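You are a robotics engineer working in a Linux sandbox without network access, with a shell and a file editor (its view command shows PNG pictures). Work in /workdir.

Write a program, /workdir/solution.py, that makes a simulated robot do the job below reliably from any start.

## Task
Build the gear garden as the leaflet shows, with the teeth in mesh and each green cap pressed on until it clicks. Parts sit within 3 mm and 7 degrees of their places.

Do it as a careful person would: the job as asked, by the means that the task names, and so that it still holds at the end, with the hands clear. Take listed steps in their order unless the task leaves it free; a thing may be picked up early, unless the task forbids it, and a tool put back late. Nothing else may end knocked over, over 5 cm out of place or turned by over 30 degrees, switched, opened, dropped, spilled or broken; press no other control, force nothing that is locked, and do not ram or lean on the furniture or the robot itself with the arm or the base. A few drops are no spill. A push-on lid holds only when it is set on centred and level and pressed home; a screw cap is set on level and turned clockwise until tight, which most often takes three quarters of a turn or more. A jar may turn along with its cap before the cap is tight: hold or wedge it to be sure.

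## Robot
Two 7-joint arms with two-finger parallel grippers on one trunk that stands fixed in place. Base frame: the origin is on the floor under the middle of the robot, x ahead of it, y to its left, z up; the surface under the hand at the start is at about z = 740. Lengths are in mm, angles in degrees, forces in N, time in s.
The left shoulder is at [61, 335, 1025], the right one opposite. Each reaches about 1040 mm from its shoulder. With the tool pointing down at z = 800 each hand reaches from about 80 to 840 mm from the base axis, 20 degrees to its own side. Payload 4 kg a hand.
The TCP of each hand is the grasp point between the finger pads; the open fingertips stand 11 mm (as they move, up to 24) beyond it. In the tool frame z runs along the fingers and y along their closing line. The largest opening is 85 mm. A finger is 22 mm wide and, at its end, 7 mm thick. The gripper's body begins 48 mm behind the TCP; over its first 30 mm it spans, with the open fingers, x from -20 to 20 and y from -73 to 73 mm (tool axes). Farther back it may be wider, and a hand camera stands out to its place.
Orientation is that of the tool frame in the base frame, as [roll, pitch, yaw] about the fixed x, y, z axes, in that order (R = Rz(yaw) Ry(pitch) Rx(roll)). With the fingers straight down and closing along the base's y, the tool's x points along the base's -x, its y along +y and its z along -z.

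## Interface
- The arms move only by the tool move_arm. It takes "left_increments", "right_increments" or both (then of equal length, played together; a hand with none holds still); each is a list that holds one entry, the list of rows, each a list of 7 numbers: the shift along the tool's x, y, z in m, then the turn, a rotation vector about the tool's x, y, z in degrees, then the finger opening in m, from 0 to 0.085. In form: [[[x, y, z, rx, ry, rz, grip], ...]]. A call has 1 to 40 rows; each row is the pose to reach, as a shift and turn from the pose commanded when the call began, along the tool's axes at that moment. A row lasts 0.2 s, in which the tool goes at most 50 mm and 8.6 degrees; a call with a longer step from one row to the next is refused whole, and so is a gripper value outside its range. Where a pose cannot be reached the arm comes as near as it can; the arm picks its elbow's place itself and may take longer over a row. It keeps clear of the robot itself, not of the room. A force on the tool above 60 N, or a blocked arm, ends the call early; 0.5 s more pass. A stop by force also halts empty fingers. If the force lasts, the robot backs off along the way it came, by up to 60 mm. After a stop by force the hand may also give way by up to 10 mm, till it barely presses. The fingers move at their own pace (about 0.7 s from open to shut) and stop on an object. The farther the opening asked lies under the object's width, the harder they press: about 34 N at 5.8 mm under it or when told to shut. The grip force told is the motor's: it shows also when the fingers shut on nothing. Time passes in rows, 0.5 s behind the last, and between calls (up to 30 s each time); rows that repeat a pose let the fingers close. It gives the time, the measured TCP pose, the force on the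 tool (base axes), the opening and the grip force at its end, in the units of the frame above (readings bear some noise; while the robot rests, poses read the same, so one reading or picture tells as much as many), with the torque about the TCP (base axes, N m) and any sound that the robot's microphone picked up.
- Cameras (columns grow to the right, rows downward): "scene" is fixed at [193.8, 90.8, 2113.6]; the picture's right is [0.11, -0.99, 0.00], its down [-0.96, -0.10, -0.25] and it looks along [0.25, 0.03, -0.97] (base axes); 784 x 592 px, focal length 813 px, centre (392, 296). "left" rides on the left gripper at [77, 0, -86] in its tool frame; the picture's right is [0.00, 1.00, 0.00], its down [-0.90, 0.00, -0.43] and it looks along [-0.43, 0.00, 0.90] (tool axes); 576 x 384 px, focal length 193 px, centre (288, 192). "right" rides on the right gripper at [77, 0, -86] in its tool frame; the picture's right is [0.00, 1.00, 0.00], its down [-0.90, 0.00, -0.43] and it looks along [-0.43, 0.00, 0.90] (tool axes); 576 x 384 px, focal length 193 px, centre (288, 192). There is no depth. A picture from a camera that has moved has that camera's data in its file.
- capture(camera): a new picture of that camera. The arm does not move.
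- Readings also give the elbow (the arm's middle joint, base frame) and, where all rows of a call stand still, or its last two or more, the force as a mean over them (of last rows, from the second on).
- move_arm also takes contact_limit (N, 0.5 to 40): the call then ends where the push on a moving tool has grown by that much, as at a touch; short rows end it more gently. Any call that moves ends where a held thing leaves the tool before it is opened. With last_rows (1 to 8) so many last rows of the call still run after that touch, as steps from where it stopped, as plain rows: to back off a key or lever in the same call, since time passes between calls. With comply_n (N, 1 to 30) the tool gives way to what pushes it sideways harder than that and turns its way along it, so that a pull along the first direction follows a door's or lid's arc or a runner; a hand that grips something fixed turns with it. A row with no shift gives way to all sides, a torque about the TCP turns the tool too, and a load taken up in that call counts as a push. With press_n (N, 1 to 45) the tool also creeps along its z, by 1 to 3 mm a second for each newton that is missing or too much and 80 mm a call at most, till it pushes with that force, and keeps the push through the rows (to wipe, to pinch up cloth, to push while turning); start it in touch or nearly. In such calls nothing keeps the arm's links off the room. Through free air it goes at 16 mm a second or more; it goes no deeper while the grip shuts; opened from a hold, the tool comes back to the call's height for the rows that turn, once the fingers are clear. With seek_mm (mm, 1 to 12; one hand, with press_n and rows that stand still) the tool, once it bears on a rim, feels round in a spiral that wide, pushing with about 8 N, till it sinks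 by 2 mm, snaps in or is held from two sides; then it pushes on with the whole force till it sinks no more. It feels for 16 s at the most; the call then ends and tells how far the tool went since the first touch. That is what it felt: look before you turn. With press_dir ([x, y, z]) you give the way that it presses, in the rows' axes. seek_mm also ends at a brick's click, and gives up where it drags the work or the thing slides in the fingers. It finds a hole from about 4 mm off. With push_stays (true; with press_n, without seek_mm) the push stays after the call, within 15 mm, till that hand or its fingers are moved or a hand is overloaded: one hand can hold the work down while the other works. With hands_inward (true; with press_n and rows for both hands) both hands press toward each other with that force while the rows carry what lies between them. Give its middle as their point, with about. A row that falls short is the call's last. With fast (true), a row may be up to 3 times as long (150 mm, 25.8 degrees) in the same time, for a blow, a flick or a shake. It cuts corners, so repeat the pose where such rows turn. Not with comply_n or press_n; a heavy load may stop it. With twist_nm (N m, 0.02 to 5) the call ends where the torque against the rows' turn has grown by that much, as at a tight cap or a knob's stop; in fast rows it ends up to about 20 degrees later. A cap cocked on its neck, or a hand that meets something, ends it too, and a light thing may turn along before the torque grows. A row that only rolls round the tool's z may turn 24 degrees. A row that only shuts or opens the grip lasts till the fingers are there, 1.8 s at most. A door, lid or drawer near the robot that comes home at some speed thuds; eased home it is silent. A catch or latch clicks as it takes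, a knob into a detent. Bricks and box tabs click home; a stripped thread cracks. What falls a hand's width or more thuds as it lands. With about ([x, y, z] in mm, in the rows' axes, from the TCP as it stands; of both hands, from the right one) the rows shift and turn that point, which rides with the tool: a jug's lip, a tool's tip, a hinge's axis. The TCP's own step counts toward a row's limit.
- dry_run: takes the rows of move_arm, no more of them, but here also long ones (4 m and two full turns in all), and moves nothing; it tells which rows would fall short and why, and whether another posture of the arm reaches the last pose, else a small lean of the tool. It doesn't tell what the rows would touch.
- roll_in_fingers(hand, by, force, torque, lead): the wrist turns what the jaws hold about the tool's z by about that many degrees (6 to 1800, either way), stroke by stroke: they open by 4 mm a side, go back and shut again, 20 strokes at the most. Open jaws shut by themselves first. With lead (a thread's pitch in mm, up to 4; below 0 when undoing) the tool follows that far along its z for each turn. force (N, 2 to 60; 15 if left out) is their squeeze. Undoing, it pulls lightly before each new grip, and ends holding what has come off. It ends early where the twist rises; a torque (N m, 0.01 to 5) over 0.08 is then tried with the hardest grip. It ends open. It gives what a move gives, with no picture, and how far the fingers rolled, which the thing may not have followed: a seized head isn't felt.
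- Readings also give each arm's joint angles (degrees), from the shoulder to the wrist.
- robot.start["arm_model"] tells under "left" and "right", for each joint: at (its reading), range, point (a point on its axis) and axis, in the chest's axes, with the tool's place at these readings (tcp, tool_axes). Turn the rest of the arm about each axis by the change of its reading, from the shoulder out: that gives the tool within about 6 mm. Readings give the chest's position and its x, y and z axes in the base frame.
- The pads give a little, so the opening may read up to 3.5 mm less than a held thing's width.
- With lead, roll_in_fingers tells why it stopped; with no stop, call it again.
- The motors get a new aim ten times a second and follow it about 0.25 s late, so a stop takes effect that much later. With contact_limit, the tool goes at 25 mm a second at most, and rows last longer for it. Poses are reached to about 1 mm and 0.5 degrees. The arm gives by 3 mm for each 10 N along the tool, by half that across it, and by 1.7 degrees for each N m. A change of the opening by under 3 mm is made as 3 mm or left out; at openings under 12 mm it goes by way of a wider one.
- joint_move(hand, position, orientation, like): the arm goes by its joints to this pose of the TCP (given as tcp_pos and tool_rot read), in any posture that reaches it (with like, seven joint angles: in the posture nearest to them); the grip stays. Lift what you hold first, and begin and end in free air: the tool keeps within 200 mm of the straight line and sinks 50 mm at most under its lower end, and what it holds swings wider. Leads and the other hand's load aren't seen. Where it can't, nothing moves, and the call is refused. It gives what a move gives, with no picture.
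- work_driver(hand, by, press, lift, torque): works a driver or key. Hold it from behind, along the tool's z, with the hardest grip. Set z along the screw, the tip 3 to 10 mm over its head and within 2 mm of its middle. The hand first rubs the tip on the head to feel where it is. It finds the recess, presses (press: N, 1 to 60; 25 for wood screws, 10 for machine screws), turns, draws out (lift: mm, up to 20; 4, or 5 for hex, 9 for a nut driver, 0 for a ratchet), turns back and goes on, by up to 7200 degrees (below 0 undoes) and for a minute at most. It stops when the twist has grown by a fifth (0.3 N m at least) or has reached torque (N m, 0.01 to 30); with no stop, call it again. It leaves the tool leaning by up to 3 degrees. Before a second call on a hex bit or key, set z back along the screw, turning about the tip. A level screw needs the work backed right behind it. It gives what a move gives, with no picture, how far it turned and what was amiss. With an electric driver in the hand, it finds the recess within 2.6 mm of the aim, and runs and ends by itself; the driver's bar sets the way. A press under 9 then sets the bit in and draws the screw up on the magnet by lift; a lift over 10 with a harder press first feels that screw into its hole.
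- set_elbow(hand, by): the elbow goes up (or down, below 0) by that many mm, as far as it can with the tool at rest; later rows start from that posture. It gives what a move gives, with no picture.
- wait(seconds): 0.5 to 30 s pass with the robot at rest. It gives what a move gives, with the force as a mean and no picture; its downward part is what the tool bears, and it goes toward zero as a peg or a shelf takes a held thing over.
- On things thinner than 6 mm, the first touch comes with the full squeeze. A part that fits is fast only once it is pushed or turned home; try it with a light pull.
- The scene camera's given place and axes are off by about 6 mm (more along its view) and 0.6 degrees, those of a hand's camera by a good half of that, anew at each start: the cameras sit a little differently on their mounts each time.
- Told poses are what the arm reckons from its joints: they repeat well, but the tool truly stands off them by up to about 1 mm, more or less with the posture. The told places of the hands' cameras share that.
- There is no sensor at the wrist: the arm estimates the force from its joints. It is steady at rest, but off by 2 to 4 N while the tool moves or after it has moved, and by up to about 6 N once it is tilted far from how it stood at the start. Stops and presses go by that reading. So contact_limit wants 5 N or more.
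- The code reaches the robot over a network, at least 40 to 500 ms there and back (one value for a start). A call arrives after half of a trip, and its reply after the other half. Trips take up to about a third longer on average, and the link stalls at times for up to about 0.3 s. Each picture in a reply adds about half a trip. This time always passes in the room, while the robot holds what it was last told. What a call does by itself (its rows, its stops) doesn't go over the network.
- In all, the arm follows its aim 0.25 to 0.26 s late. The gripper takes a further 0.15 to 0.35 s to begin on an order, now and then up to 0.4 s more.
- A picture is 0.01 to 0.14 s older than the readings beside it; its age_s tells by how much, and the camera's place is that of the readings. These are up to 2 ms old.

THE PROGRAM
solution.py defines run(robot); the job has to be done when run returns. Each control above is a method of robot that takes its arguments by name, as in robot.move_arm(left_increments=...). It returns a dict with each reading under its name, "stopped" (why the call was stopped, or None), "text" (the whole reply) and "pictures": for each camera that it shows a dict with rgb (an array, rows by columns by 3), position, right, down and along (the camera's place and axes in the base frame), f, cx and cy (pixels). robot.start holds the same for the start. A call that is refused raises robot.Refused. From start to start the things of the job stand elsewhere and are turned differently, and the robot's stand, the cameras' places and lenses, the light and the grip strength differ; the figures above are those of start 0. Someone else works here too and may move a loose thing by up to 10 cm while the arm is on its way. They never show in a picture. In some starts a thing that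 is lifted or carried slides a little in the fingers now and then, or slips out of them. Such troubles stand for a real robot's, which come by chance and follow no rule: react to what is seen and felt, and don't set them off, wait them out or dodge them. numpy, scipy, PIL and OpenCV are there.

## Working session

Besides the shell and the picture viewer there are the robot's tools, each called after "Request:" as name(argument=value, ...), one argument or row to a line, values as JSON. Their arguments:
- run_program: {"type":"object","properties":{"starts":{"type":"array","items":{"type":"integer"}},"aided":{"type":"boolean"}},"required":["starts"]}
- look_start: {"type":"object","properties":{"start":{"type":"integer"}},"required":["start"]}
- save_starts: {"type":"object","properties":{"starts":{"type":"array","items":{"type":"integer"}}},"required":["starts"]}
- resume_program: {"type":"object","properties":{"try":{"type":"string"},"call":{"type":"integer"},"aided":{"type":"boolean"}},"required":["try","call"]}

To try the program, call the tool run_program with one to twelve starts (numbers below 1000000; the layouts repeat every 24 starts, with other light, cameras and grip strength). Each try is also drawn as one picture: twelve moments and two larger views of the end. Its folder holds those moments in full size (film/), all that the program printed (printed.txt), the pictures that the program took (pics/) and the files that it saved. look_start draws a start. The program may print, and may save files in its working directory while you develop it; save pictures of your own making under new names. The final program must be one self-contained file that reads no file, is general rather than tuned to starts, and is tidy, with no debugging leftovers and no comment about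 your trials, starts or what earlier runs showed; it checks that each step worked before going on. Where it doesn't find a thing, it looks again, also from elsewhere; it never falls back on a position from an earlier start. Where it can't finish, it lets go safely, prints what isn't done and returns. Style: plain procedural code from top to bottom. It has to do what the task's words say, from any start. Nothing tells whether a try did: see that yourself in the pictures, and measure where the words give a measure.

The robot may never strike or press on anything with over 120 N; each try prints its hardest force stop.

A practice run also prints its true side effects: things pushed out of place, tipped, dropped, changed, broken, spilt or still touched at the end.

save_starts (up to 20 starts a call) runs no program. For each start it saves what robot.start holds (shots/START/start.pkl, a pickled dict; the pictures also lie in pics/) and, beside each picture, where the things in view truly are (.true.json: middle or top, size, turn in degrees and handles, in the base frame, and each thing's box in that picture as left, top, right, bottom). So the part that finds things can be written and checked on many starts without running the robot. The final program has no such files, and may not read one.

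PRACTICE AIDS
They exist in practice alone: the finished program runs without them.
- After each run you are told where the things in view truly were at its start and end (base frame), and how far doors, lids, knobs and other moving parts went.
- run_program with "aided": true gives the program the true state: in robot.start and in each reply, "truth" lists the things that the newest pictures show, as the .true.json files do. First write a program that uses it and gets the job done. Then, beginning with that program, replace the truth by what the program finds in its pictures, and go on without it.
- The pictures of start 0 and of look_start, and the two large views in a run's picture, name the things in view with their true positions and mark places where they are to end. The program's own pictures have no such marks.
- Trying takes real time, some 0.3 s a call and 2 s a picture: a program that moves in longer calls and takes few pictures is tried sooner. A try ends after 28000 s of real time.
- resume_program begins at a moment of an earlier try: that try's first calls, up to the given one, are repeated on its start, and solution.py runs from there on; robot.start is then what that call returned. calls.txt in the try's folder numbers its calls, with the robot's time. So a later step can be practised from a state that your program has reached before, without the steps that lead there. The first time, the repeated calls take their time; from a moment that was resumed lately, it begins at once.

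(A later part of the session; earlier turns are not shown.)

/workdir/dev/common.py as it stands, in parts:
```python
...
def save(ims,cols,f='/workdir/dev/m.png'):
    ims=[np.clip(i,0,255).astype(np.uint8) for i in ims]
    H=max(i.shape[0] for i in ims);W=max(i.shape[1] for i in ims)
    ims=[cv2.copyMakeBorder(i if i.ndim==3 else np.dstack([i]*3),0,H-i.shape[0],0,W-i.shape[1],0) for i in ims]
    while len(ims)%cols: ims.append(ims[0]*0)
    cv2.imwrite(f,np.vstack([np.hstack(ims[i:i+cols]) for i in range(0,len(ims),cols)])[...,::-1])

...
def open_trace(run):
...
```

```bash
cd /workdir && cat dev/trace.py dev/common.py dev/t47.py dev/sub.py mk.sh; ls runs | tail -20; nproc
```

```text
# ======== development trace
import pickle, time, traceback, os
np.set_printoptions(precision=1, suppress=True, linewidth=250)
_L = []; _T = {}; _views = []; _t0 = [0]
def log(*a):
    if not _L: _L.append(open('log.txt', 'w'))
    print('%5.0f %4.0f' % (state['reply'].get('time', 0), time.time() - _t0[0]), *a, file=_L[0], flush=True)
def force_on(hand): return np.array(state['reply'][hand + '_force'])
def _kind(t): return {'wooden axle': 'axle', 'axle cap': 'cap', 'daisy disc': 'daisy'}.get(t['name'], t['name'].split()[0])
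def _err(kind, pose):
    c = centre_of(kind, pose); T = [t for t in _T.get('t', []) if _kind(t) == kind]
    txt = '%s %s t%.0f h%.0f' % (kind, c, tilt_of(pose), heading(pose[1][:, 0 if kind in TEETH else 2]))
    if T:
        t = min(T, key=lambda t: np.linalg.norm(np.array(t['centre']) - c)); e = c - t['centre'] + [0, 0, 9 * (kind == 'red')]
        _T['e'] = e * (np.linalg.norm(e) < 15)
        if np.linalg.norm(e) < 15:
            txt += ' err %s t%d' % (e, t['tilt']) + (' yaw %.1f' % wrap(heading(pose[1][:, 0]) - t['yaw'], 360 / TEETH[kind]) if kind in TEETH else '')
    return txt
def _tool(p): return '%s lean %.0f%s side %.0f' % (p[0], angle_between(p[1][:, 2], -UP), '^' if p[1][2, 0] > 0 else 'v', camera_side(p[1]))
def _wrap(name, after):
    f = globals()[name]
    def g(*a, **k):
        try: r = f(*a, **k)
        except Trouble as e:
            if not hasattr(e, 'seen'): e.seen = 1; log('TROUBLE in', name, e)
            raise
        after(r, *a, **k); return r
    globals()[name] = g
def take_view(hand):
    c = state['robot'].capture(camera=hand); _T['t'] = c.get('truth') or []
    v = make_view(hand, c['pictures'][hand], measured(hand), gap_of(hand)); l = state[hand]['load']
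    import sys
    _views.append(dict(hand=hand, pic=dict(rgb=cv2.imencode('.png', v['rgb'])[1], f=v['f'], cx=288., cy=192.), tool=v['tool'], gap=v['gap'], time=state['reply']['time'],
                       by=sys._getframe(1).f_code.co_name, truth=_T['t'], load=l and dict(kind=l['part']['kind'], grasp=l['grasp'], width=l['width']),
                       parts=[dict(p) for p in state['parts']]))
    return v
def _sent(r, hand, poses, free, **o):
    h = [l for l in r['text'].split('\n') if 'heard' in l or 'since' in l]
    if (r['stopped'] and 'as much as was asked' not in r['stopped']) or h:
        log('   send', hand, {k: v for k, v in o.items() if k != 'press_dir'}, measured(hand)[0], 'F', force_on(hand), 'gap', gap_of(hand), (r['stopped'] or '')[:110], h)
_wrap('send', _sent)
_wrap('lower', lambda r, hand, pose, *a: (abs(r) > 1 or np.abs(measured(hand)[0] - pose[0]).max() > 1 or state[hand]['load']) and log('   lower short %.1f' % r, 'xy', (measured(hand)[0] - pose[0])[:2], 'F', force_on(hand)))
_wrap('set_grip', lambda r, hand, gap: (r[hand + '_gripper_force'] > .4 or gap < 16) and log('   grip', round(gap, 1), '->', gap_of(hand), r[hand + '_gripper_force']))
_wrap('can_follow', lambda r, hand, poses: r or log('   cannot follow', hand, _tool(poses[-1])))
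_wrap('calibrate', lambda r, hand, *a: log('calibrate', hand, r and (r[0], heading(r[1][:, 0])), state[hand]['mount']))
_wrap('find_blocks', lambda r, *a: log('blocks', [(b[0].min(0).round().tolist(), b[0].max(0).round().tolist(), round(b[1])) for b in state['blocks'][:-2]]))
_seen = set()
def _found(r, views, *a):
    for p in state['parts']:
        if id(p) not in _seen: _seen.add(id(p)); _T.setdefault('keep', []).append(p); log('  found %.2f' % p['support'], _err(p['kind'], p['pose']))
    log('find_parts', len(views), 'views, to #%d' % len(_views), 'missing', {k: missing(k) for k in BUILDING_ORDER if missing(k)})
_wrap('find_parts', _found)
_wrap('refit', lambda r, part, views: (not r or part is _T.get('main') or part['hole'] is not None and part['support'] < .5) and log('   refit #%d' % len(_views), r, '%.2f' % part['support'], _err(part['kind'], part['pose'])))
_review = review
def review(part, views): _T['main'] = part; _review(part, views)
_wrap('checked_plan', lambda p, kind: p and log('PLAN', kind, p['hand'], 'cost %.1f' % p['cost'], 'pick', _tool(p['pick']['pose']), 'open', round(p['pick']['opening'], 1), '| place', _tool(p['place']['pose']), p['goal']['holes'] and p['goal']['holes'][p['place']['target']], 'clearing' * p['clearing'], 'w', p['width']))
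_check = check_load
def check_load(hand, view, least=0.0):
    _views[-1]['by'] = 'check_load'
    l = state[hand]['load']; k = l['part']['kind']; a = compose(view['tool'], invert(l['grasp'])); r = _check(hand, view, least); b = compose(view['tool'], invert(l['grasp'])); R = view['tool'][1]
    if r or not least or _err(k, a) and np.abs(_T.get('e', 0)).max() > 2.2: log('   in hand #%d' % len(_views), gap_of(hand), _err(k, b), '| moved', (centre_of(k, b) - centre_of(k, a)) @ R, turn_vector(b[1] @ a[1].T) @ R, 'AGAIN' * (least > 0))
    return r
_wrap('seat_offset', lambda r, hand, kind, hole, view: log('   seat', hole, 'offset', r))
_wrap('forget', lambda r, part: log('   forget', _err(part['kind'], part['pose']), part['hole']))
_wrap('draw_aside', lambda r, part: log('DRAWN', r, _err(part['kind'], part['pose'])))
_wrap('inspect_board', lambda r: log('inspected'))
for _n in ('pick_up', 'put_down', 'bring', 'travel', 'recover', 'press_cap', 'move'): _wrap(_n, lambda *a, **k: None)
_run = run
def run(robot):
    _t0[0] = time.time()
    try: _run(robot)
    except Exception: print(traceback.format_exc()[-1500:]); log(traceback.format_exc())
    log('end')
    pickle.dump(dict(views=_views, start={k: v for k, v in robot.start.items() if k != 'pictures'}, blocks=state['blocks'],
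                     arms={h: dict(mount=state[h]['mount'], board=state[h].get('board')) for h in HANDS}), open('trace.pkl', 'wb'))
import sys,pickle,types,glob,json,time,os
_src=''.join(open(f).read() for f in sorted(glob.glob('/workdir/src/*.py')))
open('/workdir/dev/full.py','w').write(_src)
from full import *
np.set_printoptions(precision=2,suppress=True,linewidth=220)
def datasets():
    out={}
    for f in sorted(glob.glob('/workdir/runs/*/data.pkl')): out[int(f.split('start')[1].split('/')[0])]=f
    return out
def open_data(f):
    d=pickle.load(open(f,'rb')); begin(types.SimpleNamespace(start=d['start']))
    for k in ('over','cal','survey'): d[k]=[make_view(v['hand'],v['pic'],v['tool'],v['gap']) for v in d[k]]
    return d
def truth_of(s):
    T={}
    for c in ('scene','left','right'):
        for t in json.load(open(f'/workdir/shots/{s%24}/pics/000_{c}.true.json'))['things']: T[(t['name'],tuple(t['centre']))]=t
    return list(T.values())
def save(ims,cols,f='/workdir/dev/m.png'):
    ims=[np.clip(i,0,255).astype(np.uint8) for i in ims]
    H=max(i.shape[0] for i in ims);W=max(i.shape[1] for i in ims)
    ims=[cv2.copyMakeBorder(i if i.ndim==3 else np.dstack([i]*3),0,H-i.shape[0],0,W-i.shape[1],0) for i in ims]
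    while len(ims)%cols: ims.append(ims[0]*0)
    cv2.imwrite(f,np.vstack([np.hstack(ims[i:i+cols]) for i in range(0,len(ims),cols)])[...,::-1])

def prepared(s):
    f=datasets()[s]; d=open_data(f); c=f.replace('data.pkl','cal.pkl')
    if os.path.exists(c):
        for h,(m,b) in pickle.load(open(c,'rb')).items(): state[h].update(mount=m,board=b)
    else:
        b=find_board(d['over'][0],771.)
        for h in HANDS: calibrate(h,[v for v in d['cal']+d['survey'] if v['hand']==h],b)
        pickle.dump({h:(state[h]['mount'],state[h]['board']) for h in HANDS},open(c,'wb'))
    for k in ('over','cal','survey'):
        for v in d[k]: place_camera(v,state[v['hand']]['mount'])
    state['board']=state['left']['board']; state['table']=state['board'][0][2]-31
    return d


def kind_of(t): return {'wooden axle':'axle','axle cap':'cap','daisy disc':'daisy'}.get(t['name'],t['name'].split()[0])
def truth_pose(t):
    k=kind_of(t); R=turn(UP*t['yaw'])
    c=np.array(t['centre'],float)
    if k=='red': c[2]-=9
    return pose_about(k,c,R)
def crop(v,p,half=22,k=6,pose=None,kind=None,heights=None):
    d=unit(p-v['at']); u=unit(np.cross(d,UP+[.01,0,0])); w=np.cross(d,u); a=(np.arange(int(2*half*k))+.5)/k-half
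    px=project(v,p+a[None,:,None]*u+a[:,None,None]*w).astype(np.float32)
    im=cv2.remap(v['rgb'],px[...,0],px[...,1],cv2.INTER_CUBIC)
    if pose is not None:
        e=edge_offsets(v,kind,pose,1.25,heights)
        if e is not None:
            for q,c in zip(e[0],e[3]):
                r=q-v['at']; q=v['at']+r*np.dot(p-v['at'],d)/np.dot(r,d)-p
                cv2.circle(im,(int((q@u+half)*k),int((q@w+half)*k)),1,(0,255,255) if c>.4 else (255,0,255),-1)
    return im

def open_trace(run):
    f=glob.glob('/workdir/runs/%s*/trace.pkl'%run)[0]; d=pickle.load(open(f,'rb')); begin(types.SimpleNamespace(start=d['start']))
    for h in HANDS: state[h].update(d['arms'][h])
    state['board']=state['left']['board']; state['table']=state['board'][0][2]-31; state['blocks']=d['blocks']
    V=[None]
    for r in d['views']:
        v=make_view(r['hand'],dict(r['pic'],rgb=cv2.imdecode(r['pic']['rgb'],1)),r['tool'],r['gap']); v.update({k:r[k] for k in ('by','truth','load','parts','time')}); V.append(v)
    return V
from t19 import *
def setup(run,n):
    V=open_trace(run); state['parts']=[dict(p) for p in V[n]['parts']]
    ground = height_map(with_parts=False); state["tall"] = widened(ground * (ground > state["table"] + TRAVEL_HEIGHT), 20)
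    return V
if __name__=='__main__':
    V=setup('027_start48',162)
    print([(b[0].round().tolist(), round(b[1])) for b in state['blocks'][3:4]])
    part=loose('pink')[0]; room=room_without([part]); pose=part['pose']
    for c,p,g,w in grasps('pink'):
        b=best_pose('left','pink',[pose],grasp_spins('pink'),g,w,room)
        if b: print(c,p,b['cost'],b['pose'][0],camera_side(b['pose'][1]),bool(best_place('left','pink',seat_goal('pink'),compose(invert(pose),b['pose']),w,room)))
    c,p,g,w=[x for x in grasps('pink') if x[1]==0 and x[0]>=4][0]
    for S in grasp_spins('pink'):
        P=compose((pose[0],pose[1]@S),g); print(P[0],round(camera_side(P[1])),np.round(posture('left',P)),pose_costs('left',(P[0][None],P[1][None]),70),crowding(P,21,27.4,room),is_clear(P))
    V=setup('027_start42',200); c=np.array([763,532,760.])
    vs=best_views(V[188:207],c); ims=[crop(v,c,half=50,k=3) for v in vs]; save(ims,4)
    ground=height_map(with_parts=False); H=height_map()
    print([(b[0].round().tolist(), round(b[1])) for b in state['blocks'][:5]])
    print(seeds(V[188:207],'purple',np.array([300,-300]),np.array([900,700]))[:3],ground[map_cells(c)])
    s,p=part_near('purple',c,V[188:207],ground,H,[]); print(s,p and (p[0],tilt_of(p)))
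def sub(f,a,b,n=1):
    f='/workdir/src/'+f if '/' not in f else f
    s=open(f).read(); assert s.count(a)>=1,(f,a); assert n==0 or s.count(a)==n,(f,a,s.count(a)); open(f,'w').write(s.replace(a,b))
#!/bin/sh
cd /workdir; cat src/*.py $1 > solution.py; python -m py_compile solution.py && rm -rf __pycache__
023_start27
023_start28
023_start33
023_start34
023_start43
024_start20
025_start1
025_start10
025_start2
025_start22
025_start4
025_start8
026_start2
026_start22
027_start29
027_start38
027_start42
027_start48
027_start57
027_start67
2
```

```bash
cd /workdir && grep -n "" runs/027_start57/log.txt | sed -n 1,400p | cut -c1-230 | awk 'NR>20' | grep -v "seat . offset\|lower short 0\|lower short -0" | tail -130
```

```text
218: 1149 1203 find_parts 2 views, to #189 missing {}
219: 1149 1204 PLAN cap right cost 3.7 pick [778.2 -85.1 779.8] lean 20^ side 14 open 30.0 | place [617.  210.2 832.7] lean 20^ side 30 4  w 20.0
220: 1160 1212    grip 0.0 -> 20.0 31.7
221: 1166 1219    in hand #191 20.0 cap [587.2 184.9 836.2] t1 h43 err [ 1.2 -0.1  0.2] t0 | moved [-0.   0.   0.5] [-0.  -1.2 -0.1] 
224: 1178 1235    refit #194 True 0.86 cap [617.1 210.5 809.8] t0 h-153 err [ 1.1 -0.5 -0.2] t0
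225: 1178 1235 find_parts 2 views, to #194 missing {}
226: 1192 1245    refit #196 True 0.75 cap [621.4 -40.  757.7] t0 h126 err [ 0.4 -0.   0.7] t0
227: 1192 1245 find_parts 2 views, to #196 missing {}
228: 1192 1246 PLAN cap left cost 1.5 pick [621.4 -40.  777. ] lean 0v side -4 open 30.0 | place [608.3 292.3 829.6] lean 0v side 0 2  w 20.0
229: 1204 1253    grip 0.0 -> 19.6 31.1
230: 1209 1259    in hand #198 19.6 cap [558.5 270.7 837.1] t0 h11 err [-0.5  0.7  0.1] t0 | moved [-0.6  0.   0. ] [-0.  -0.4 -0. ] 
233: 1222 1277    refit #201 True 0.79 cap [637.8 257.9 810.3] t0 h168 err [-0.2 -0.1  0.3] t0
234: 1222 1277 find_parts 2 views, to #201 missing {}
235: 1228 1282    refit #203 True 0.69 cap [400.2 147.  748.6] t0 h124
236: 1228 1282 find_parts 2 views, to #203 missing {}
237: 1228 1283 PLAN cap left cost 2.2 pick [402.1 146.1 768.8] lean 5v side -26 open 30.0 | place [610.3 291.5 830.5] lean 5v side -20 2  w 20.0
238: 1240 1290    grip 0.0 -> 20.0 31.7
239: 1244 1296    in hand #205 20.0 cap [530.2 320.9 836.1] t0 h-74 | moved [-0.4 -0.   0.6] [ 0.  -0.3 -0. ] 
242: 1257 1313    refit #208 True 0.70 cap [608.6 292.5 809.6] t0 h-171
243: 1257 1313 find_parts 2 views, to #208 missing {}
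244: 1263 1318    refit #210 True 0.74 cap [727.5 167.5 758.8] t0 h146
245: 1263 1318 find_parts 2 views, to #210 missing {}
246: 1263 1319 PLAN cap left cost 2.1 pick [725.9 169.  779. ] lean 5^ side -44 open 30.0 | place [622.4 336.9 830.5] lean 5^ side -40 1  w 20.0
247: 1275 1327    grip 0.0 -> 20.0 32.0
248: 1280 1333    in hand #212 20.0 cap [563.7 385.2 835.6] t1 h-34 | moved [0.  0.  0.8] [ 0.  -1.2  0. ] 
251: 1295 1354    refit #215 True 0.76 cap [624.7 335.9 810.1] t0 h-179
252: 1295 1354 find_parts 2 views, to #215 missing {}
253: 1301 1359    refit #217 True 0.73 cap [725.3 215.5 758.7] t0 h170 err [0.3 0.5 1.7] t0
254: 1301 1359 find_parts 2 views, to #217 missing {}
255: 1301 1359 PLAN cap left cost 1.7 pick [725.3 215.5 778. ] lean 0v side -50 open 30.0 | place [585.  368.3 829.6] lean 0v side -20 0  w 20.0
256: 1312 1367    grip 0.0 -> 20.0 31.4
257: 1317 1373    in hand #219 20.0 cap [510.  395.7 836. ] t1 h-30 err [-0.   0.7 -0. ] t0 | moved [0.1 0.  0.7] [-0.  -0.6  0. ] 
259: 1322 1381    lower short 6.4 xy [0.7 0.1] F [ 1.5 -0.3 -0.6]
260: 1325 1387    lower short 6.4 xy [ 0.  -0.4] F [ 1.5 -0.6 -0.1]
261: 1328 1395    lower short 5.9 xy [-0.3  0.1] F [ 1.6  0.6 -0.7]
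262: 1330 1401    lower short 6.5 xy [0.5 0.2] F [ 1.  -0.5  0.2]
264: 1340 1417    refit #222 True 0.86 cap [584.7 368.2 809.7] t0 h99 err [ 0.7  0.2 -0.3] t0
265: 1340 1417 find_parts 2 views, to #222 missing {}
266: 1362 1498 TROUBLE in press_cap a cap has not clicked
267: 1374 1508    lower short 1.7 xy [ 0.8 -0.1] F [0.4 0.7 2.6]
268: 1377 1523    send left {'press_n': 16.0} [618.9 210.2 840.9] F [-0.1  2.  15.8] gap 0.0  ['heard: snap']
269: 1384 1534    lower short 1.7 xy [0.8 0.3] F [0.1 0.5 2.4]
270: 1388 1549    send left {'press_n': 16.0} [640.8 256.8 841.1] F [ 0.  -0.4 15.4] gap 0.0  ['heard: snap']
271: 1394 1561    lower short 1.8 xy [ 0.7 -0.4] F [ 0.7 -0.2  3.1]
272: 1398 1576    send left {'press_n': 16.0} [610.6 292.3 841.1] F [-0.7  0.2 16.6] gap 0.0  ['heard: snap']
273: 1404 1585    lower short 1.6 xy [ 0.3 -0.2] F [ 1.  -0.2  3.1]
274: 1408 1598    send left {'press_n': 16.0} [626.8 335.5 841.3] F [-2.   0.6 15.8] gap 0.0  ['heard: snap']
275: 1414 1611    lower short 1.7 xy [ 0.4 -0.1] F [0.7 0.6 2.5]
276: 1418 1626    send left {'press_n': 16.0} [587.6 368.2 841.1] F [ 0.4 -0.4 13.9] gap 0.0  ['heard: snap']
277: 1442 1698 TROUBLE in press_cap a cap has not clicked
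278: 1451 1706    refit #224 True 0.85 cap [585.8 368.1 809. ] t0 h114 err [ 0.8  0.1 -0. ] t0
279: 1484 1737    forget cap [590.6 161.5 810.3] t0 h0 5
280: 1490 1742    refit #240 True 0.38 pink [588.5 162.  781.6] t4 h28 err [ 0.5  0.  -1.4] t0 yaw -0.2
281: 1490 1742 inspected
282: 1508 1759 find_parts 5 views, to #245 missing {'cap': 1}
283: 1526 1774    refit #249 True 0.64 cap [520.7 396.2 770.8] t90 h-0
284: 1526 1774   found 0.64 cap [520.7 396.2 770.8] t90 h-0
285: 1526 1774 find_parts 2 views, to #249 missing {}
286: 1545 1789    refit #251 True 0.66 cap [520.5 396.4 770.1] t90 h0
287: 1545 1789 find_parts 2 views, to #251 missing {}
288: 1545 1789 DRAWN True cap [520.5 396.4 770.1] t90 h0
289: 1545 1789 TROUBLE in checked_plan no way was found to fetch the cap
290: 1554 1797    refit #253 True 0.66 cap [520.7 396.8 770.7] t90 h-0
291: 1554 1797 find_parts 2 views, to #253 missing {}
292: 1574 1812    refit #255 True 0.67 cap [520.7 396.4 770.6] t90 h1
293: 1574 1812 find_parts 2 views, to #255 missing {}
294: 1574 1812 DRAWN True cap [520.7 396.4 770.6] t90 h1
295: 1574 1812 TROUBLE in checked_plan no way was found to fetch the cap
296: 1583 1820    refit #257 True 0.51 cap [520.8 396.1 771.5] t90 h-2
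297: 1583 1820 find_parts 2 views, to #257 missing {}
298: 1602 1835    refit #259 True 0.65 cap [520.6 396.5 770.5] t90 h-0
299: 1602 1835 find_parts 2 views, to #259 missing {}
300: 1602 1835 DRAWN True cap [520.6 396.5 770.5] t90 h-0
301: 1602 1835 TROUBLE in checked_plan no way was found to fetch the cap
302: 1611 1843    refit #261 True 0.66 cap [521.  396.5 771. ] t90 h0
303: 1611 1843 find_parts 2 views, to #261 missing {}
304: 1632 1858    refit #263 True 0.65 cap [520.8 396.3 770.5] t90 h0
305: 1632 1858 find_parts 2 views, to #263 missing {}
306: 1632 1858 DRAWN True cap [520.8 396.3 770.5] t90 h0
307: 1632 1858 TROUBLE in checked_plan no way was found to fetch the cap
308: 1694 1911 find_parts 20 views, to #283 missing {}
309: 1722 1937    refit #289 True 0.42 cap [519.3 132.4 776.1] t90 h3
310: 1722 1937   found 0.42 cap [519.3 132.4 776.1] t90 h3
311: 1722 1937 find_parts 2 views, to #289 missing {}
312: 1739 1953    refit #291 False 0.42 cap [519.3 132.4 776.1] t90 h3
313: 1739 1953    forget cap [519.3 132.4 776.1] t90 h3 None
314: 1739 1953 find_parts 2 views, to #291 missing {}
315: 1752 1963    refit #293 True 0.65 cap [520.8 396.3 771.1] t90 h-0
316: 1752 1963 find_parts 2 views, to #293 missing {}
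317: 1771 1978    refit #295 True 0.64 cap [520.8 396.3 770.8] t90 h0
318: 1771 1978 find_parts 2 views, to #295 missing {}
319: 1771 1978 DRAWN True cap [520.8 396.3 770.8] t90 h0
320: 1771 1978 TROUBLE in checked_plan no way was found to fetch the cap
321: 1780 1986    refit #297 True 0.67 cap [520.6 396.3 771. ] t90 h1
322: 1780 1986 find_parts 2 views, to #297 missing {}
323: 1800 2001    refit #299 True 0.60 cap [520.6 396.4 770.8] t90 h-1
324: 1800 2001 find_parts 2 views, to #299 missing {}
325: 1800 2001 DRAWN True cap [520.6 396.4 770.8] t90 h-1
326: 1800 2001 TROUBLE in checked_plan no way was found to fetch the cap
327: 1809 2009    refit #301 True 0.63 cap [520.7 396.3 771. ] t90 h-1
328: 1809 2009 find_parts 2 views, to #301 missing {}
329: 1829 2024    refit #303 True 0.57 cap [520.6 396.3 771.6] t90 h-1
330: 1829 2024 find_parts 2 views, to #303 missing {}
331: 1829 2024 DRAWN True cap [520.6 396.3 771.6] t90 h-1
332: 1829 2024 TROUBLE in checked_plan no way was found to fetch the cap
333: 1838 2031    refit #305 True 0.64 cap [520.9 396.4 771.4] t90 h0
334: 1838 2031 find_parts 2 views, to #305 missing {}
335: 1857 2046    refit #307 True 0.64 cap [521.  396.4 771.1] t90 h0
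336: 1857 2046 find_parts 2 views, to #307 missing {}
337: 1857 2046 DRAWN True cap [521.  396.4 771.1] t90 h0
338: 1857 2046 TROUBLE in checked_plan no way was found to fetch the cap
339: 1866 2053    refit #309 True 0.65 cap [520.7 396.3 771.3] t90 h0
340: 1866 2053 find_parts 2 views, to #309 missing {}
341: 1886 2067    refit #311 True 0.63 cap [521.  396.4 770.7] t90 h-0
342: 1886 2067 find_parts 2 views, to #311 missing {}
343: 1886 2067 DRAWN True cap [521.  396.4 770.7] t90 h-0
344: 1886 2067 TROUBLE in checked_plan no way was found to fetch the cap
345: 1895 2074    refit #313 True 0.64 cap [520.9 396.4 770.5] t90 h-0
346: 1895 2074 find_parts 2 views, to #313 missing {}
347: 1914 2088    refit #315 True 0.53 cap [520.8 396.6 771.9] t90 h-2
348: 1914 2088 find_parts 2 views, to #315 missing {}
349: 1914 2088 DRAWN True cap [520.8 396.6 771.9] t90 h-2
350: 1914 2088 TROUBLE in checked_plan no way was found to fetch the cap
351: 1923 2095    refit #317 True 0.61 cap [520.5 396.3 771.2] t90 h-1
352: 1923 2095 find_parts 2 views, to #317 missing {}
353: 1942 2109    refit #319 True 0.64 cap [520.6 396.2 771. ] t90 h-0
354: 1942 2109 find_parts 2 views, to #319 missing {}
355: 1942 2109 DRAWN True cap [520.6 396.2 771. ] t90 h-0
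356: 1942 2109 TROUBLE in checked_plan no way was found to fetch the cap
357: 1949 2113 end
```

```bash
cd /workdir && sed -n 1,175p runs/027_start57/log.txt | cut -c1-230 | grep -v "find_parts\|found" | sed -n 1,140p
```

```text
   44   31 calibrate left (array([595.3, 265.3, 771.3]), 0.2041442447892079) [ 4.6 -0.1 -7.  -0.3 -0.2 -0.2]
  110   88 calibrate right (array([596.6, 265.1, 772.1]), -0.10250267540824887) [-3.4  5.2 -0.2  0.4  0.3  0.3]
  134  123 blocks [([515.0, 125.0], [676.0, 406.0], 771), ([469.0, -95.0], [959.0, 625.0], 749), ([507.0, -63.0], [591.0, 67.0], 770), ([831.0, 51.0], [1105.0, 475.0], 1000)]
  169  265    refit #39 True 0.69 axle [455.8  26.8 753.9] t117 h179 err [ 1.8 -0.2  0.9] t116
  169  272 PLAN axle right cost 10.0 pick [480.4  26.5 782.7] lean 2^ side -1 open 17.8 | place [448.7 129.9 769.9] lean 15v side -30 None  w 7.8
  184  280    grip 0.0 -> 7.9 31.5
  188  286    in hand #41 7.7 axle [420.7 146.4 836.7] t100 h150 err [ 1.7 -0.6  0.7] t99 | moved [-0.3  0.  -0.2] [-0.   0.5 -0.2] 
  198  297    lower short 0.3 xy [ 0.2 -0. ] F [0.7 1.1 1.9]
  220  318    refit #44 True 0.78 axle [628.7  82.6 757.4] t100 h19 err [ 0.7 -0.4  0.4] t100
  220  324 PLAN axle left cost 9.3 pick [614.6  77.7 778.3] lean 15v side -161 open 30.0 | place [395.3 255.3 769.7] lean 15v side -0 None  w 20.0
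  234  331    grip 0.0 -> 20.0 31.6
  242  340    in hand #46 19.6 axle [380.4 255.6 837.6] t101 h179 err [-0.6 -0.4 -0.4] t100 | moved [-0.7 -0.  -0.3] [0.  1.1 0.3] 
  252  349    lower short 0.2 xy [0.4 0.3] F [0.9 1.3 0.3]
  269  364    refit #49 True 0.52 axle [420.2 146.3 748.9] t98 h148 err [1.2 0.3 0.9] t100
  269  365 PLAN axle right cost 6.3 pick [404.  156.4 767.7] lean 38v side 148 open 21.8 | place [613.4 271.1 800.4] lean 60^ side 100 2  w 11.8
  281  371    grip 0.0 -> 11.7 31.4
  287  378    in hand #51 11.7 axle [577.3 246.6 854. ] t1 h152 err [ 0.3 -0.4  0. ] t2 | moved [0.2 0.  0.1] [-0.  -0.3 -0.2] 
  287  378    seat 2 offset [-0.9 -0.6  0. ]
  296  386    lower short -0.2 xy [-0.2  0.1] F [-2.4  1.7  0.4]
  303  392    refit #54 True 0.78 axle [609.  291.6 782.2] t0 h-51 err [ 1.  -0.4 -0.8] t0
  311  397    refit #56 True 0.49 axle [381.3 255.9 748.3] t101 h-179 err [ 0.3 -0.1  0.3] t100
  311  399    cannot follow right [299.9 314.1 853. ] lean 46^ side 1
  311  399    cannot follow right [299.9 314.1 853. ] lean 46^ side 1
  311  400    cannot follow right [299.9 314.1 853. ] lean 46^ side 1
  311  401    cannot follow right [299.9 314.1 853. ] lean 46^ side 1
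  311  401 TROUBLE in travel the right hand has no way to its goal
  330  412 TROUBLE in move the right hand fell short of its goal
  345  422    refit #59 True 0.52 axle [446.6  43.5 766.4] t0 h-172 err [0.6 0.5 1.4] t0
  345  422 PLAN axle left cost 0.8 pick [446.6  43.5 785.4] lean 0v side -2 open 21.8 | place [585.  368.3 802.3] lean 0v side 0 0  w 11.8
  356  429    grip 0.0 -> 12.1 31.6
  361  434    in hand #61 12.1 axle [505.  369.  851.8] t1 h4 err [ 1.  -0.   0.8] t1 | moved [0.5 0.  0.5] [ 0. -1.  0.] 
  361  434    seat 0 offset [0.5 0.4 0. ]
  371  443    lower short 0.5 xy [ 0.5 -0.2] F [ 1.  -0.7  3. ]
  378  449    refit #64 True 0.74 axle [585.1 368.4 783.6] t0 h-127 err [0.1 0.4 0.6] t0
  385  457    refit #66 True 0.76 axle [755.3  58.9 774.6] t0 h42 err [ 0.3 -0.1  0.6] t0
  385  460 PLAN axle left cost 2.8 pick [747.7  67.3 795.9] lean 20^ side -48 open 21.8 | place [612.8 221.6 804.6] lean 20^ side -70 4  w 11.8
  397  467    grip 0.0 -> 12.1 31.7
  401  472    in hand #68 12.1 axle [611.2 239.5 852.8] t1 h-75 err [ 0.2  0.5 -0.2] t0 | moved [-0.3 -0.  -0.1] [ 0.  -1.1  0.3] 
  401  472    seat 4 offset [-0.6  0.6  0. ]
  410  481    lower short -0.3 xy [ 0.2 -0.5] F [ 0.6 -0.1  1.7]
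  419  489    refit #71 True 0.73 axle [616.1 211.1 783.1] t0 h-41 err [0.1 0.1 0.1] t0
  425  494    refit #73 True 0.79 axle [650.4  73.  774.7] t0 h75 err [ 0.4 -0.   0.7] t0
  425  495 PLAN axle left cost 0.8 pick [650.4  73.  793.7] lean 0v side -25 open 21.8 | place [590.6 161.5 802.3] lean 0v side 20 5  w 11.8
  435  502    grip 0.0 -> 12.1 31.8
  439  507    in hand #75 12.1 axle [514.9 133.9 852.7] t1 h10 err [-0.1 -0.1  0.7] t0 | moved [ 0.  -0.   0.1] [ 0.  -0.7  0. ] 
  439  507    seat 5 offset [-0.6  0.2  0. ]
  448  516    lower short 0.1 xy [ 0.5 -0.1] F [1.3 0.4 0.2]
  455  522    refit #78 True 0.77 axle [590.3 161.4 783.1] t0 h178 err [ 0.3 -0.6  0.1] t0
  463  528    refit #80 True 0.72 axle [519.4  87.1 774.2] t0 h13 err [0.4 0.1 0.2] t0
  463  529 PLAN axle left cost 0.9 pick [519.4  87.1 793.1] lean 0v side -77 open 21.8 | place [638.  257.2 802.3] lean 0v side -80 3  w 11.8
  474  536    grip 0.0 -> 12.1 31.7
  478  542    in hand #82 12.1 axle [623.6 336.8 853.3] t1 h-80 err [0.6 0.8 0.3] t0 | moved [-0.2 -0.  -0.1] [ 0.  -0.4  0. ] 
  478  542    seat 3 offset [0.4 0.6 0. ]
  488  552    lower short 0.2 xy [-0.5 -0. ] F [0.6 0.7 0.8]
  495  559    refit #85 True 0.71 axle [638.6 257.5 784.1] t0 h-151 err [0.6 0.5 1.1] t0
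  503  568    refit #87 True 0.46 axle [381.2 256.4 748.9] t99 h179 err [0.2 0.4 0.9] t100
  503  577 PLAN axle left cost 6.8 pick [376.3 256.5 769.5] lean 1v side -1 open 21.8 | place [395.3 240.1 769.3] lean 0^ side 90 None  w 11.8
  520  585    grip 0.0 -> 11.7 31.9
  526  592    in hand #89 11.7 axle [395.8 244.9 835.9] t102 h-90 err [-0.2 -0.1 -0.1] t101 | moved [ 0.1 -0.   0.7] [0.  1.8 0.1] 
  538  603    lower short 0.1 xy [-0.5  0.2] F [-0.1  0.6  2.8]
  550  613    refit #92 True 0.55 axle [394.6 245.4 748.7] t98 h-89 err [ 0.6 -0.6  0.7] t100
  550  614 PLAN axle left cost 11.3 pick [395.  224.8 767.4] lean 43v side -89 open 21.8 | place [631.3 355.8 800.9] lean 55^ side -110 1  w 11.8
  562  621    grip 0.0 -> 11.7 32.3
  568  628    in hand #94 11.7 axle [580.4 392.6 852.7] t1 h45 err [0.4 0.6 0.7] t1 | moved [ 0.3 -0.   0.3] [-0.   0.7 -0.3] 
  568  628    seat 1 offset [-0.2  0.4  0. ]
  576  637    lower short 12.9 xy [0.1 0.6] F [ 0.1  2.5 -1.2]
  580  641    lower short 0.3 xy [0.3 0.1] F [0.5 3.2 2.2]
  590  649    refit #97 True 0.76 axle [624.3 335.7 782.9] t0 h-65 err [ 0.3  0.7 -0.1] t0
  594  653    refit #99 True 0.72 blue [623.3 483.4 757. ] t0 h-1 err [ 0.3  0.4 -0. ] t0 yaw 0.1
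  594  654 PLAN blue left cost 4.0 pick [623.3 483.4 771.2] lean 0^ side -1 open 66.0 | place [608.3 292.3 797.6] lean 0^ side -60 2  w 56.0
  607  662 TROUBLE in pick_up the left hand did not get hold of the blue gear
  618  669    refit #102 False 0.72 blue [623.3 483.4 757. ] t0 h-1
  618  669    forget blue [623.3 483.4 757. ] t0 h-1 None
  622  673    refit #104 True 0.70 blue [543.7 480.  757.1] t0 h36 err [-0.3  0.   0.1] t0 yaw -0.1
  622  674 PLAN blue left cost 4.1 pick [543.7 480.  771.3] lean 0^ side 36 open 66.0 | place [608.3 292.3 797.6] lean 0v side 80 2  w 56.0
  634  681    grip 53.5 -> 56.1 17.2
  638  687    in hand #106 56.1 blue [595.1 213.2 838.1] t1 h80 err [ 0.1 -0.8 -0.9] t0 yaw -0.0 | moved [-0.1  0.   0.4] [ 0.   0.7 -0.1] 
  638  687    seat 2 offset [ 0.8 -0.4 -0. ]
  646  695    lower short -0.4 xy [-0.  -0.1] F [ 0.6  0.5 -1.4]
  654  702    refit #109 True 0.62 blue [608.8 292.  782.4] t0 h80 err [-0.2 -0.  -0.6] t0 yaw -0.0
  659  706    refit #111 True 0.78 yellow [756.4 466.4 761.4] t0 h21 err [0.4 0.4 0.4] t0 yaw 0.4
  659  707 PLAN yellow left cost 4.4 pick [736.7 447.4 777.1] lean 5^ side 44 open 31.0 | place [638.7 358.6 803. ] lean 5^ side -122 1  w 21.0
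  671  715    grip 15.0 -> 19.1 18.3
  680  724    in hand #113 19.1 yellow [652.2 380.4 840.5] t1 h-144 err [ 0.2 -0.6  0.5] t0 yaw 0.7 | moved [-0.1 -0.1 -0.1] [-0.  -0.6 -0.6] 
  680  724    seat 1 offset [ 0.2 -0.4 -0. ]
  682  727    in hand #114 19.1 yellow [623.3 333.4 839.5] t2 h-145 err [ 0.3 -0.6  0.5] t3 yaw -0.0 | moved [ 2.5 -0.1  1.3] [ 0.  -1.6  0.4] AGAIN
  691  738    lower short -0.1 xy [-0.2 -0.4] F [ 1.1  0.2 -0.1]
  698  746    refit #117 True 0.68 yellow [624.7 335.5 786.1] t0 h-145 err [ 0.7  0.5 -0.9] t0 yaw -0.1
  707  752    refit #119 True 0.69 red [497.2 605.7 760.8] t0 h106 err [ 0.2  0.7 -0.2] t0 yaw 0.2
  707  752 PLAN red left cost 2.3 pick [465.3 586.4 775.6] lean 0^ side 31 open 31.0 | place [585.  405.6 802.1] lean 0^ side -90 0  w 21.0
  718  759    grip 15.0 -> 21.1 24.9
  725  766    in hand #121 21.1 red [585.  410.7 840.8] t0 h-15 err [ 1.  -0.3  0.8] t0 yaw 0.7 | moved [-0.2  0.1 -0.4] [-0.1 -0.2  0.2] 
  725  766    seat 0 offset [ 0.1 -0.1 -0. ]
  733  773    lower short -0.3 xy [0.4 0.6] F [0.3 1.5 0.2]
  740  780    refit #124 True 0.68 red [585.4 368.6 786.5] t0 h-15 err [ 0.4  0.6 -0.5] t0 yaw 0.1
  747  785    refit #126 True 0.66 orange [454.1 349.5 756.9] t16 h25 err [ 1.1  0.5 -0.1] t15 yaw 1.6
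  747  786 PLAN orange left cost 8.5 pick [430.5 348.9 769.9] lean 4v side 1 open 31.0 | place [628.  241.  806.4] lean 20v side 58 3  w 21.0
  759  793    grip 15.0 -> 19.1 19.0
  764  799    in hand #128 19.1 orange [605.4 205.  840.4] t0 h80 err [-0.6 -0.  -0.6] t0 yaw 0.0 | moved [-0.4  0.  -0.2] [-0.   0.4  0.5] 
  764  799    seat 3 offset [-0.5 -0.1 -0. ]
  764  799 TROUBLE in put_down there is no way to set the orange gear down
  776  810    lower short -0.2 xy [-0.1  0.2] F [0.6 1.1 0.1]
  807  836 inspected
  812  840    refit #142 True 0.68 orange [454.  349.5 756.6] t16 h24 err [ 1.   0.5 -0.4] t15 yaw 1.2
  812  841 PLAN orange left cost 10.5 pick [477.5 349.9 780.5] lean 6^ side 1 open 31.0 | place [666.6 263.9 803.7] lean 10v side 13 3  w 21.0
  823  848    grip 15.0 -> 19.1 16.4
  827  853    in hand #144 19.1 orange [512.1 226.9 841.1] t1 h36 err [ 1.1 -0.1  0.1] t1 yaw 0.4 | moved [-0.4  0.3 -0.3] [ 0.   0.8 -0.6] 
  827  853    seat 3 offset [ 0.2  0.1 -0. ]
  835  865    lower short -0.2 xy [-0.3  0.2] F [-0.3  1.3  0.5]
  842  873    refit #147 True 0.69 orange [636.9 257.6 786.3] t0 h36 err [-0.1 -0.4 -0.7] t0 yaw -0.3
  849  878    refit #149 True 0.64 purple [691.3 607.3 760.6] t0 h12 err [ 0.3  0.3 -0.4] t0 yaw 0.0
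  849  879 PLAN purple left cost 3.3 pick [658.  590.4 775.3] lean 0v side 27 open 31.0 | place [579.5 214.2 802.1] lean 0^ side -5 4  w 21.0
  861  886    grip 15.0 -> 21.1 24.8
  866  892    in hand #151 21.1 purple [573.3 214.7 840.3] t1 h-20 err [ 0.3 -0.3 -0.7] t0 yaw -0.1 | moved [-0.5 -0.   0. ] [-0.   0.9  0.1] 
  866  892    seat 4 offset [-0.5 -0.5 -0. ]
  874  899    lower short -0.4 xy [-0.3 -0.1] F [2.6 1.3 0. ]
  881  905    refit #154 True 0.64 purple [616.  210.4 786.9] t0 h-20 err [ 0.   0.4 -0.1] t0 yaw -0.4
  888  912    refit #156 True 0.52 pink [769.1 314.6 761.3] t0 h16 err [0.1 0.6 0.3] t0 yaw 0.6
  888  913 PLAN pink left cost 8.6 pick [742.9 297.1 776. ] lean 0v side -146 open 31.0 | place [571.7 136.3 802.1] lean 0^ side -127 5  w 21.0
  900  920    grip 15.0 -> 17.6 10.7
  904  925    in hand #158 17.6 pink [657.4 249.8 840.6] t1 h34 err [ 0.4 -0.2  0.6] t0 yaw -0.9 | moved [-0.  -0.7 -0. ] [-0.  -0.6  1.2] 
  904  925    seat 5 offset [-0.3  0.1 -0. ]
  912  939    lower short 12.5 xy [-0.  -0.5] F [ 0.6 -0.8 -1. ]
  914  946    lower short 12.5 xy [ 0.5 -0.5] F [ 1.2 -1.5  1.2]
```

```bash
cd /workdir && sed -n 172,200p runs/027_start57/log.txt | cut -c1-230; cat > dev/t48.py <<'E'
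from t47 import *
V=open_trace('027_start57')
for n in range(155,163): print(n,V[n]['by'],V[n]['time'],[(t['name'],t['centre'],t['tilt'],t['yaw']) for t in V[n]['truth'] if 'pink' in t['name'] or (t['name']=='wooden axle' and abs(t['centre'][1]-150)<50)])
save([cv2.resize(V[n]['rgb'],None,fx=1.1,fy=1.1) for n in range(157,163)],3)
E
cd dev && rm -f m.png && timeout 200 python t48.py
```

```text
  904  925    in hand #158 17.6 pink [657.4 249.8 840.6] t1 h34 err [ 0.4 -0.2  0.6] t0 yaw -0.9 | moved [-0.  -0.7 -0. ] [-0.  -0.6  1.2] 
  904  925    seat 5 offset [-0.3  0.1 -0. ]
  912  939    lower short 12.5 xy [-0.  -0.5] F [ 0.6 -0.8 -1. ]
  914  946    lower short 12.5 xy [ 0.5 -0.5] F [ 1.2 -1.5  1.2]
  917  955    lower short 12.5 xy [-0.3  0.1] F [ 0.6 -1.3  0.2]
  921  964    lower short 12.4 xy [ 0.  -0.3] F [ 0.6 -1.4 -0.5]
  925  976    lower short 11.5 xy [0.4 0.5] F [ 1.2 -2.5  0.2]
  928  984    in hand #160 17.6 pink [656.5 252.3 841.6] t1 h36 err [ 1.5  0.3 -1.4] t6 yaw -0.1 | moved [-1.1 -0.2 -1.2] [-0.  -0.6 -0.4] 
  928  984    seat 5 offset None
  936  994    lower short 8.7 xy [0.1 0.1] F [ 1.3  0.1 -1.1]
  939 1001    lower short 8.5 xy [ 0.5 -0.1] F [ 1.   1.5 -0.5]
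  943 1008    lower short -0.1 xy [-1.  -0.1] F [ 1.2  0.7 -1.4]
  950 1016    refit #163 True 0.52 pink [588.7 162.  783.4] t4 h28 err [0.7 0.  0.4] t0 yaw -0.1
  950 1016 find_parts 2 views, to #163 missing {}
  958 1023    refit #165 True 0.89 daisy [763.4   5.2 765.6] t0 h0 err [0.4 0.2 0.6] t0 yaw 0.2
  958 1023 find_parts 2 views, to #165 missing {}
  958 1023 PLAN daisy left cost 5.5 pick [757.9   7.4 785.7] lean 15^ side -22 open 50.8 | place [606.6 297.8 815.5] lean 15^ side -72 2  w 40.8
  964 1027    lower short -0.1 xy [ 0.1 -1.1] F [-0.5  0.1 -0.5]
  969 1031    grip 37.5 -> 40.7 18.3
  974 1038    in hand #167 40.7 daisy [590.4 343.9 834.1] t1 h-50 err [-0.6 -0.1 -0.9] t3 yaw 0.3 | moved [-0.2 -0.1 -0.5] [-0.  -0.6  0.1] 
  974 1038    seat 2 offset [ 0.4  0.2 -0. ]
  982 1047    lower short 0.1 xy [-0.4 -0.2] F [1.3 0.5 0.2]
  989 1055    refit #170 True 0.78 daisy [608.3 292.8 795.2] t0 h-49 err [ 0.3 -0.2  0.2] t0 yaw 0.5
  989 1055 find_parts 2 views, to #170 missing {}
 1002 1070    refit #172 True 0.67 cap [433.9 -59.4 749. ] t180 h19
 1002 1070 find_parts 2 views, to #172 missing {}
 1002 1080 PLAN cap left cost 10.6 pick [422.6 -72.3 767.5] lean 50^ side 49 open 30.0 | place [394.3 -69.  767.5] lean 40v side -150 None  w 20.0
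 1019 1087    grip 0.0 -> 18.5 32.4
 1028 1097    in hand #174 18.5 cap [410.6 -59.3 837.6] t92 h30 | moved [-0.2  0.   0.4] [-0.   1.6 -0.1] 
155 view_from 886.5 [('wooden axle', [590.0, 162.0, 783.0], 0, 150.0), ('pink gear', [769.0, 314.0, 761.0], 0, 123.0)]
156 view_from 888.5 [('wooden axle', [590.0, 162.0, 783.0], 0, 150.0), ('pink gear', [769.0, 314.0, 761.0], 0, 123.0)]
157 pick_up 894.7 [('wooden axle', [590.0, 162.0, 783.0], 0, 150.0), ('pink gear', [769.0, 314.0, 761.0], 0, 123.0)]
158 check_load 904.2 [('wooden axle', [590.0, 162.0, 783.0], 0, 150.0), ('pink gear', [657.0, 250.0, 840.0], 0, 143.0)]
159 check_load 906.4 [('wooden axle', [590.0, 162.0, 783.0], 0, 150.0), ('pink gear', [590.0, 162.0, 840.0], 0, 144.0)]
160 check_load 928.5 [('wooden axle', [584.0, 113.0, 770.0], 144, -179.0), ('pink gear', [655.0, 252.0, 843.0], 6, 144.0)]
161 check_load 930.6 [('wooden axle', [584.0, 113.0, 770.0], 144, -179.0), ('pink gear', [589.0, 161.0, 842.0], 5, 144.0)]
162 view_from 947.9 [('wooden axle', [589.0, 112.0, 770.0], 144, -159.0), ('pink gear', [588.0, 162.0, 783.0], 0, 136.0)]
```

View /workdir/dev/m.png

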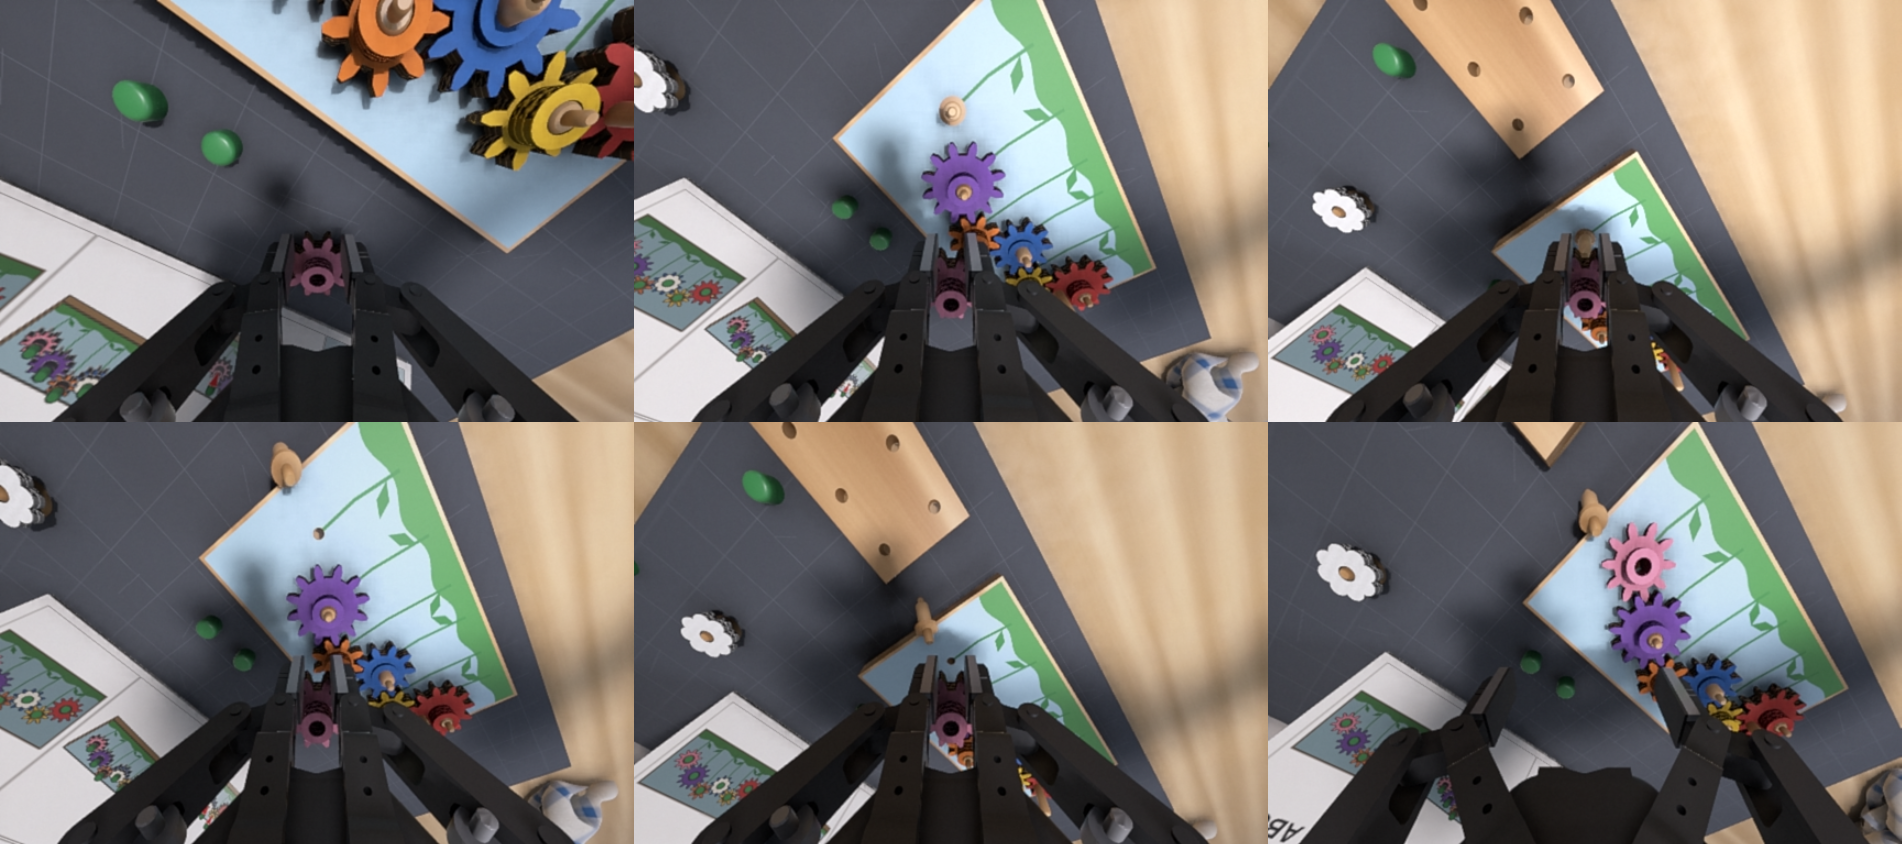

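```bash
cd /workdir && cat > dev/t48.py <<'E'
from t47 import *
V=open_trace('027_start57')
for n in range(153,163): print(n,V[n]['by'],V[n]['time'],V[n]['tool'][0],[(t['name'],t['centre'],t['tilt'],t['yaw']) for t in V[n]['truth'] if 'pink' in t['name'] or 'purple' in t['name'] or 'orange' in t['name']])
save([cv2.resize(V[n]['rgb'][180:330,230:346],None,fx=4,fy=4,interpolation=cv2.INTER_CUBIC) for n in (157,158,159,160)],4)
E
cd dev && rm -f m.png && timeout 200 python t48.py; grep -h "grip 15" ../runs/02[5-7]*/log.txt | awk '{print $6, $7}' | sort | uniq -c | sort -k2 | tr '\n' ';'; grep -h -B1 "grip 15" ../runs/02[5-7]*/log.txt | grep -A1 "PLAN pink" | cut -c1-200
```

```text
153 view_from 878.7 [530.6 157.8 852.9] [('orange gear', [637.0, 258.0, 787.0], 0, -54.0), ('purple gear', [616.0, 210.0, 787.0], 0, 160.0), ('pink gear', [769.0, 314.0, 761.0], 0, 123.0)]
154 view_from 880.7 [519.5 258.9 852.3] [('orange gear', [637.0, 258.0, 787.0], 0, -54.0), ('purple gear', [616.0, 210.0, 787.0], 0, 160.0), ('pink gear', [769.0, 314.0, 761.0], 0, 123.0)]
155 view_from 886.5 [741.5 247.7 851.8] [('orange gear', [637.0, 258.0, 787.0], 0, -54.0), ('purple gear', [616.0, 210.0, 787.0], 0, 160.0), ('pink gear', [769.0, 314.0, 761.0], 0, 123.0)]
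156 view_from 888.5 [731.3 336.2 853.4] [('orange gear', [637.0, 258.0, 787.0], 0, -54.0), ('purple gear', [616.0, 210.0, 787.0], 0, 160.0), ('pink gear', [769.0, 314.0, 761.0], 0, 123.0)]
157 pick_up 894.7 [743.1 297.1 797.9] [('orange gear', [637.0, 258.0, 787.0], 0, -54.0), ('purple gear', [616.0, 210.0, 787.0], 0, 160.0), ('pink gear', [769.0, 314.0, 761.0], 0, 123.0)]
158 check_load 904.2 [638.2 225.3 855.7] [('orange gear', [637.0, 258.0, 787.0], 0, -54.0), ('purple gear', [616.0, 210.0, 787.0], 0, 160.0), ('pink gear', [657.0, 250.0, 840.0], 0, 143.0)]
159 check_load 906.4 [572.  136.7 855.4] [('orange gear', [637.0, 258.0, 787.0], 0, -54.0), ('purple gear', [616.0, 210.0, 787.0], 0, 160.0), ('pink gear', [590.0, 162.0, 840.0], 0, 144.0)]
160 check_load 928.5 [637.2 226.7 855.9] [('orange gear', [637.0, 258.0, 787.0], 0, -54.0), ('purple gear', [616.0, 210.0, 787.0], 0, 160.0), ('pink gear', [655.0, 252.0, 843.0], 6, 144.0)]
161 check_load 930.6 [570.9 135.7 855.2] [('orange gear', [637.0, 258.0, 787.0], 0, -54.0), ('purple gear', [616.0, 210.0, 787.0], 0, 160.0), ('pink gear', [589.0, 161.0, 842.0], 5, 144.0)]
162 view_from 947.9 [659.6 177.7 852.3] [('orange gear', [637.0, 258.0, 787.0], 0, -54.0), ('purple gear', [616.0, 210.0, 787.0], 0, 161.0), ('pink gear', [588.0, 162.0, 783.0], 0, 136.0)]
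      1 17.6 10.7;      1 18.3 10.5;      1 19.1 10.9;      1 19.1 11.0;      1 19.1 16.4;      1 19.1 18.3;      1 19.1 19.0;      1 19.2 10.8;      1 19.2 12.5;      1 19.2 14.0;      1 19.2 16.8;      2 19.2 24.6;      1 20.7 18.4;      1 21.1 24.8;      1 21.1 24.9;      1 21.1 35.6;      1 21.1 35.7;      1 21.2 16.2;      1 21.2 17.2;      1 21.2 18.3;      1 21.3 14.8;      1 21.3 15.5;  809  814 PLAN pink left cost 7.6 pick [743.3 292.2 775.7] lean 5v side -132 open 31.0 | place [569.5  36.5 802.3] lean 5v side -130 5  w 21.0
  822  821    grip 15.0 -> 18.3 10.5
--
  872  948 PLAN pink left cost 5.4 pick [724.8 203.8 776.7] lean 10^ side -29 open 31.0 | place [555.2  53.6 803.6] lean 10^ side 12 5  w 21.0
  883  956    grip 15.0 -> 20.7 18.4
--
  888  913 PLAN pink left cost 8.6 pick [742.9 297.1 776. ] lean 0v side -146 open 31.0 | place [571.7 136.3 802.1] lean 0^ side -127 5  w 21.0
  900  920    grip 15.0 -> 17.6 10.7
```

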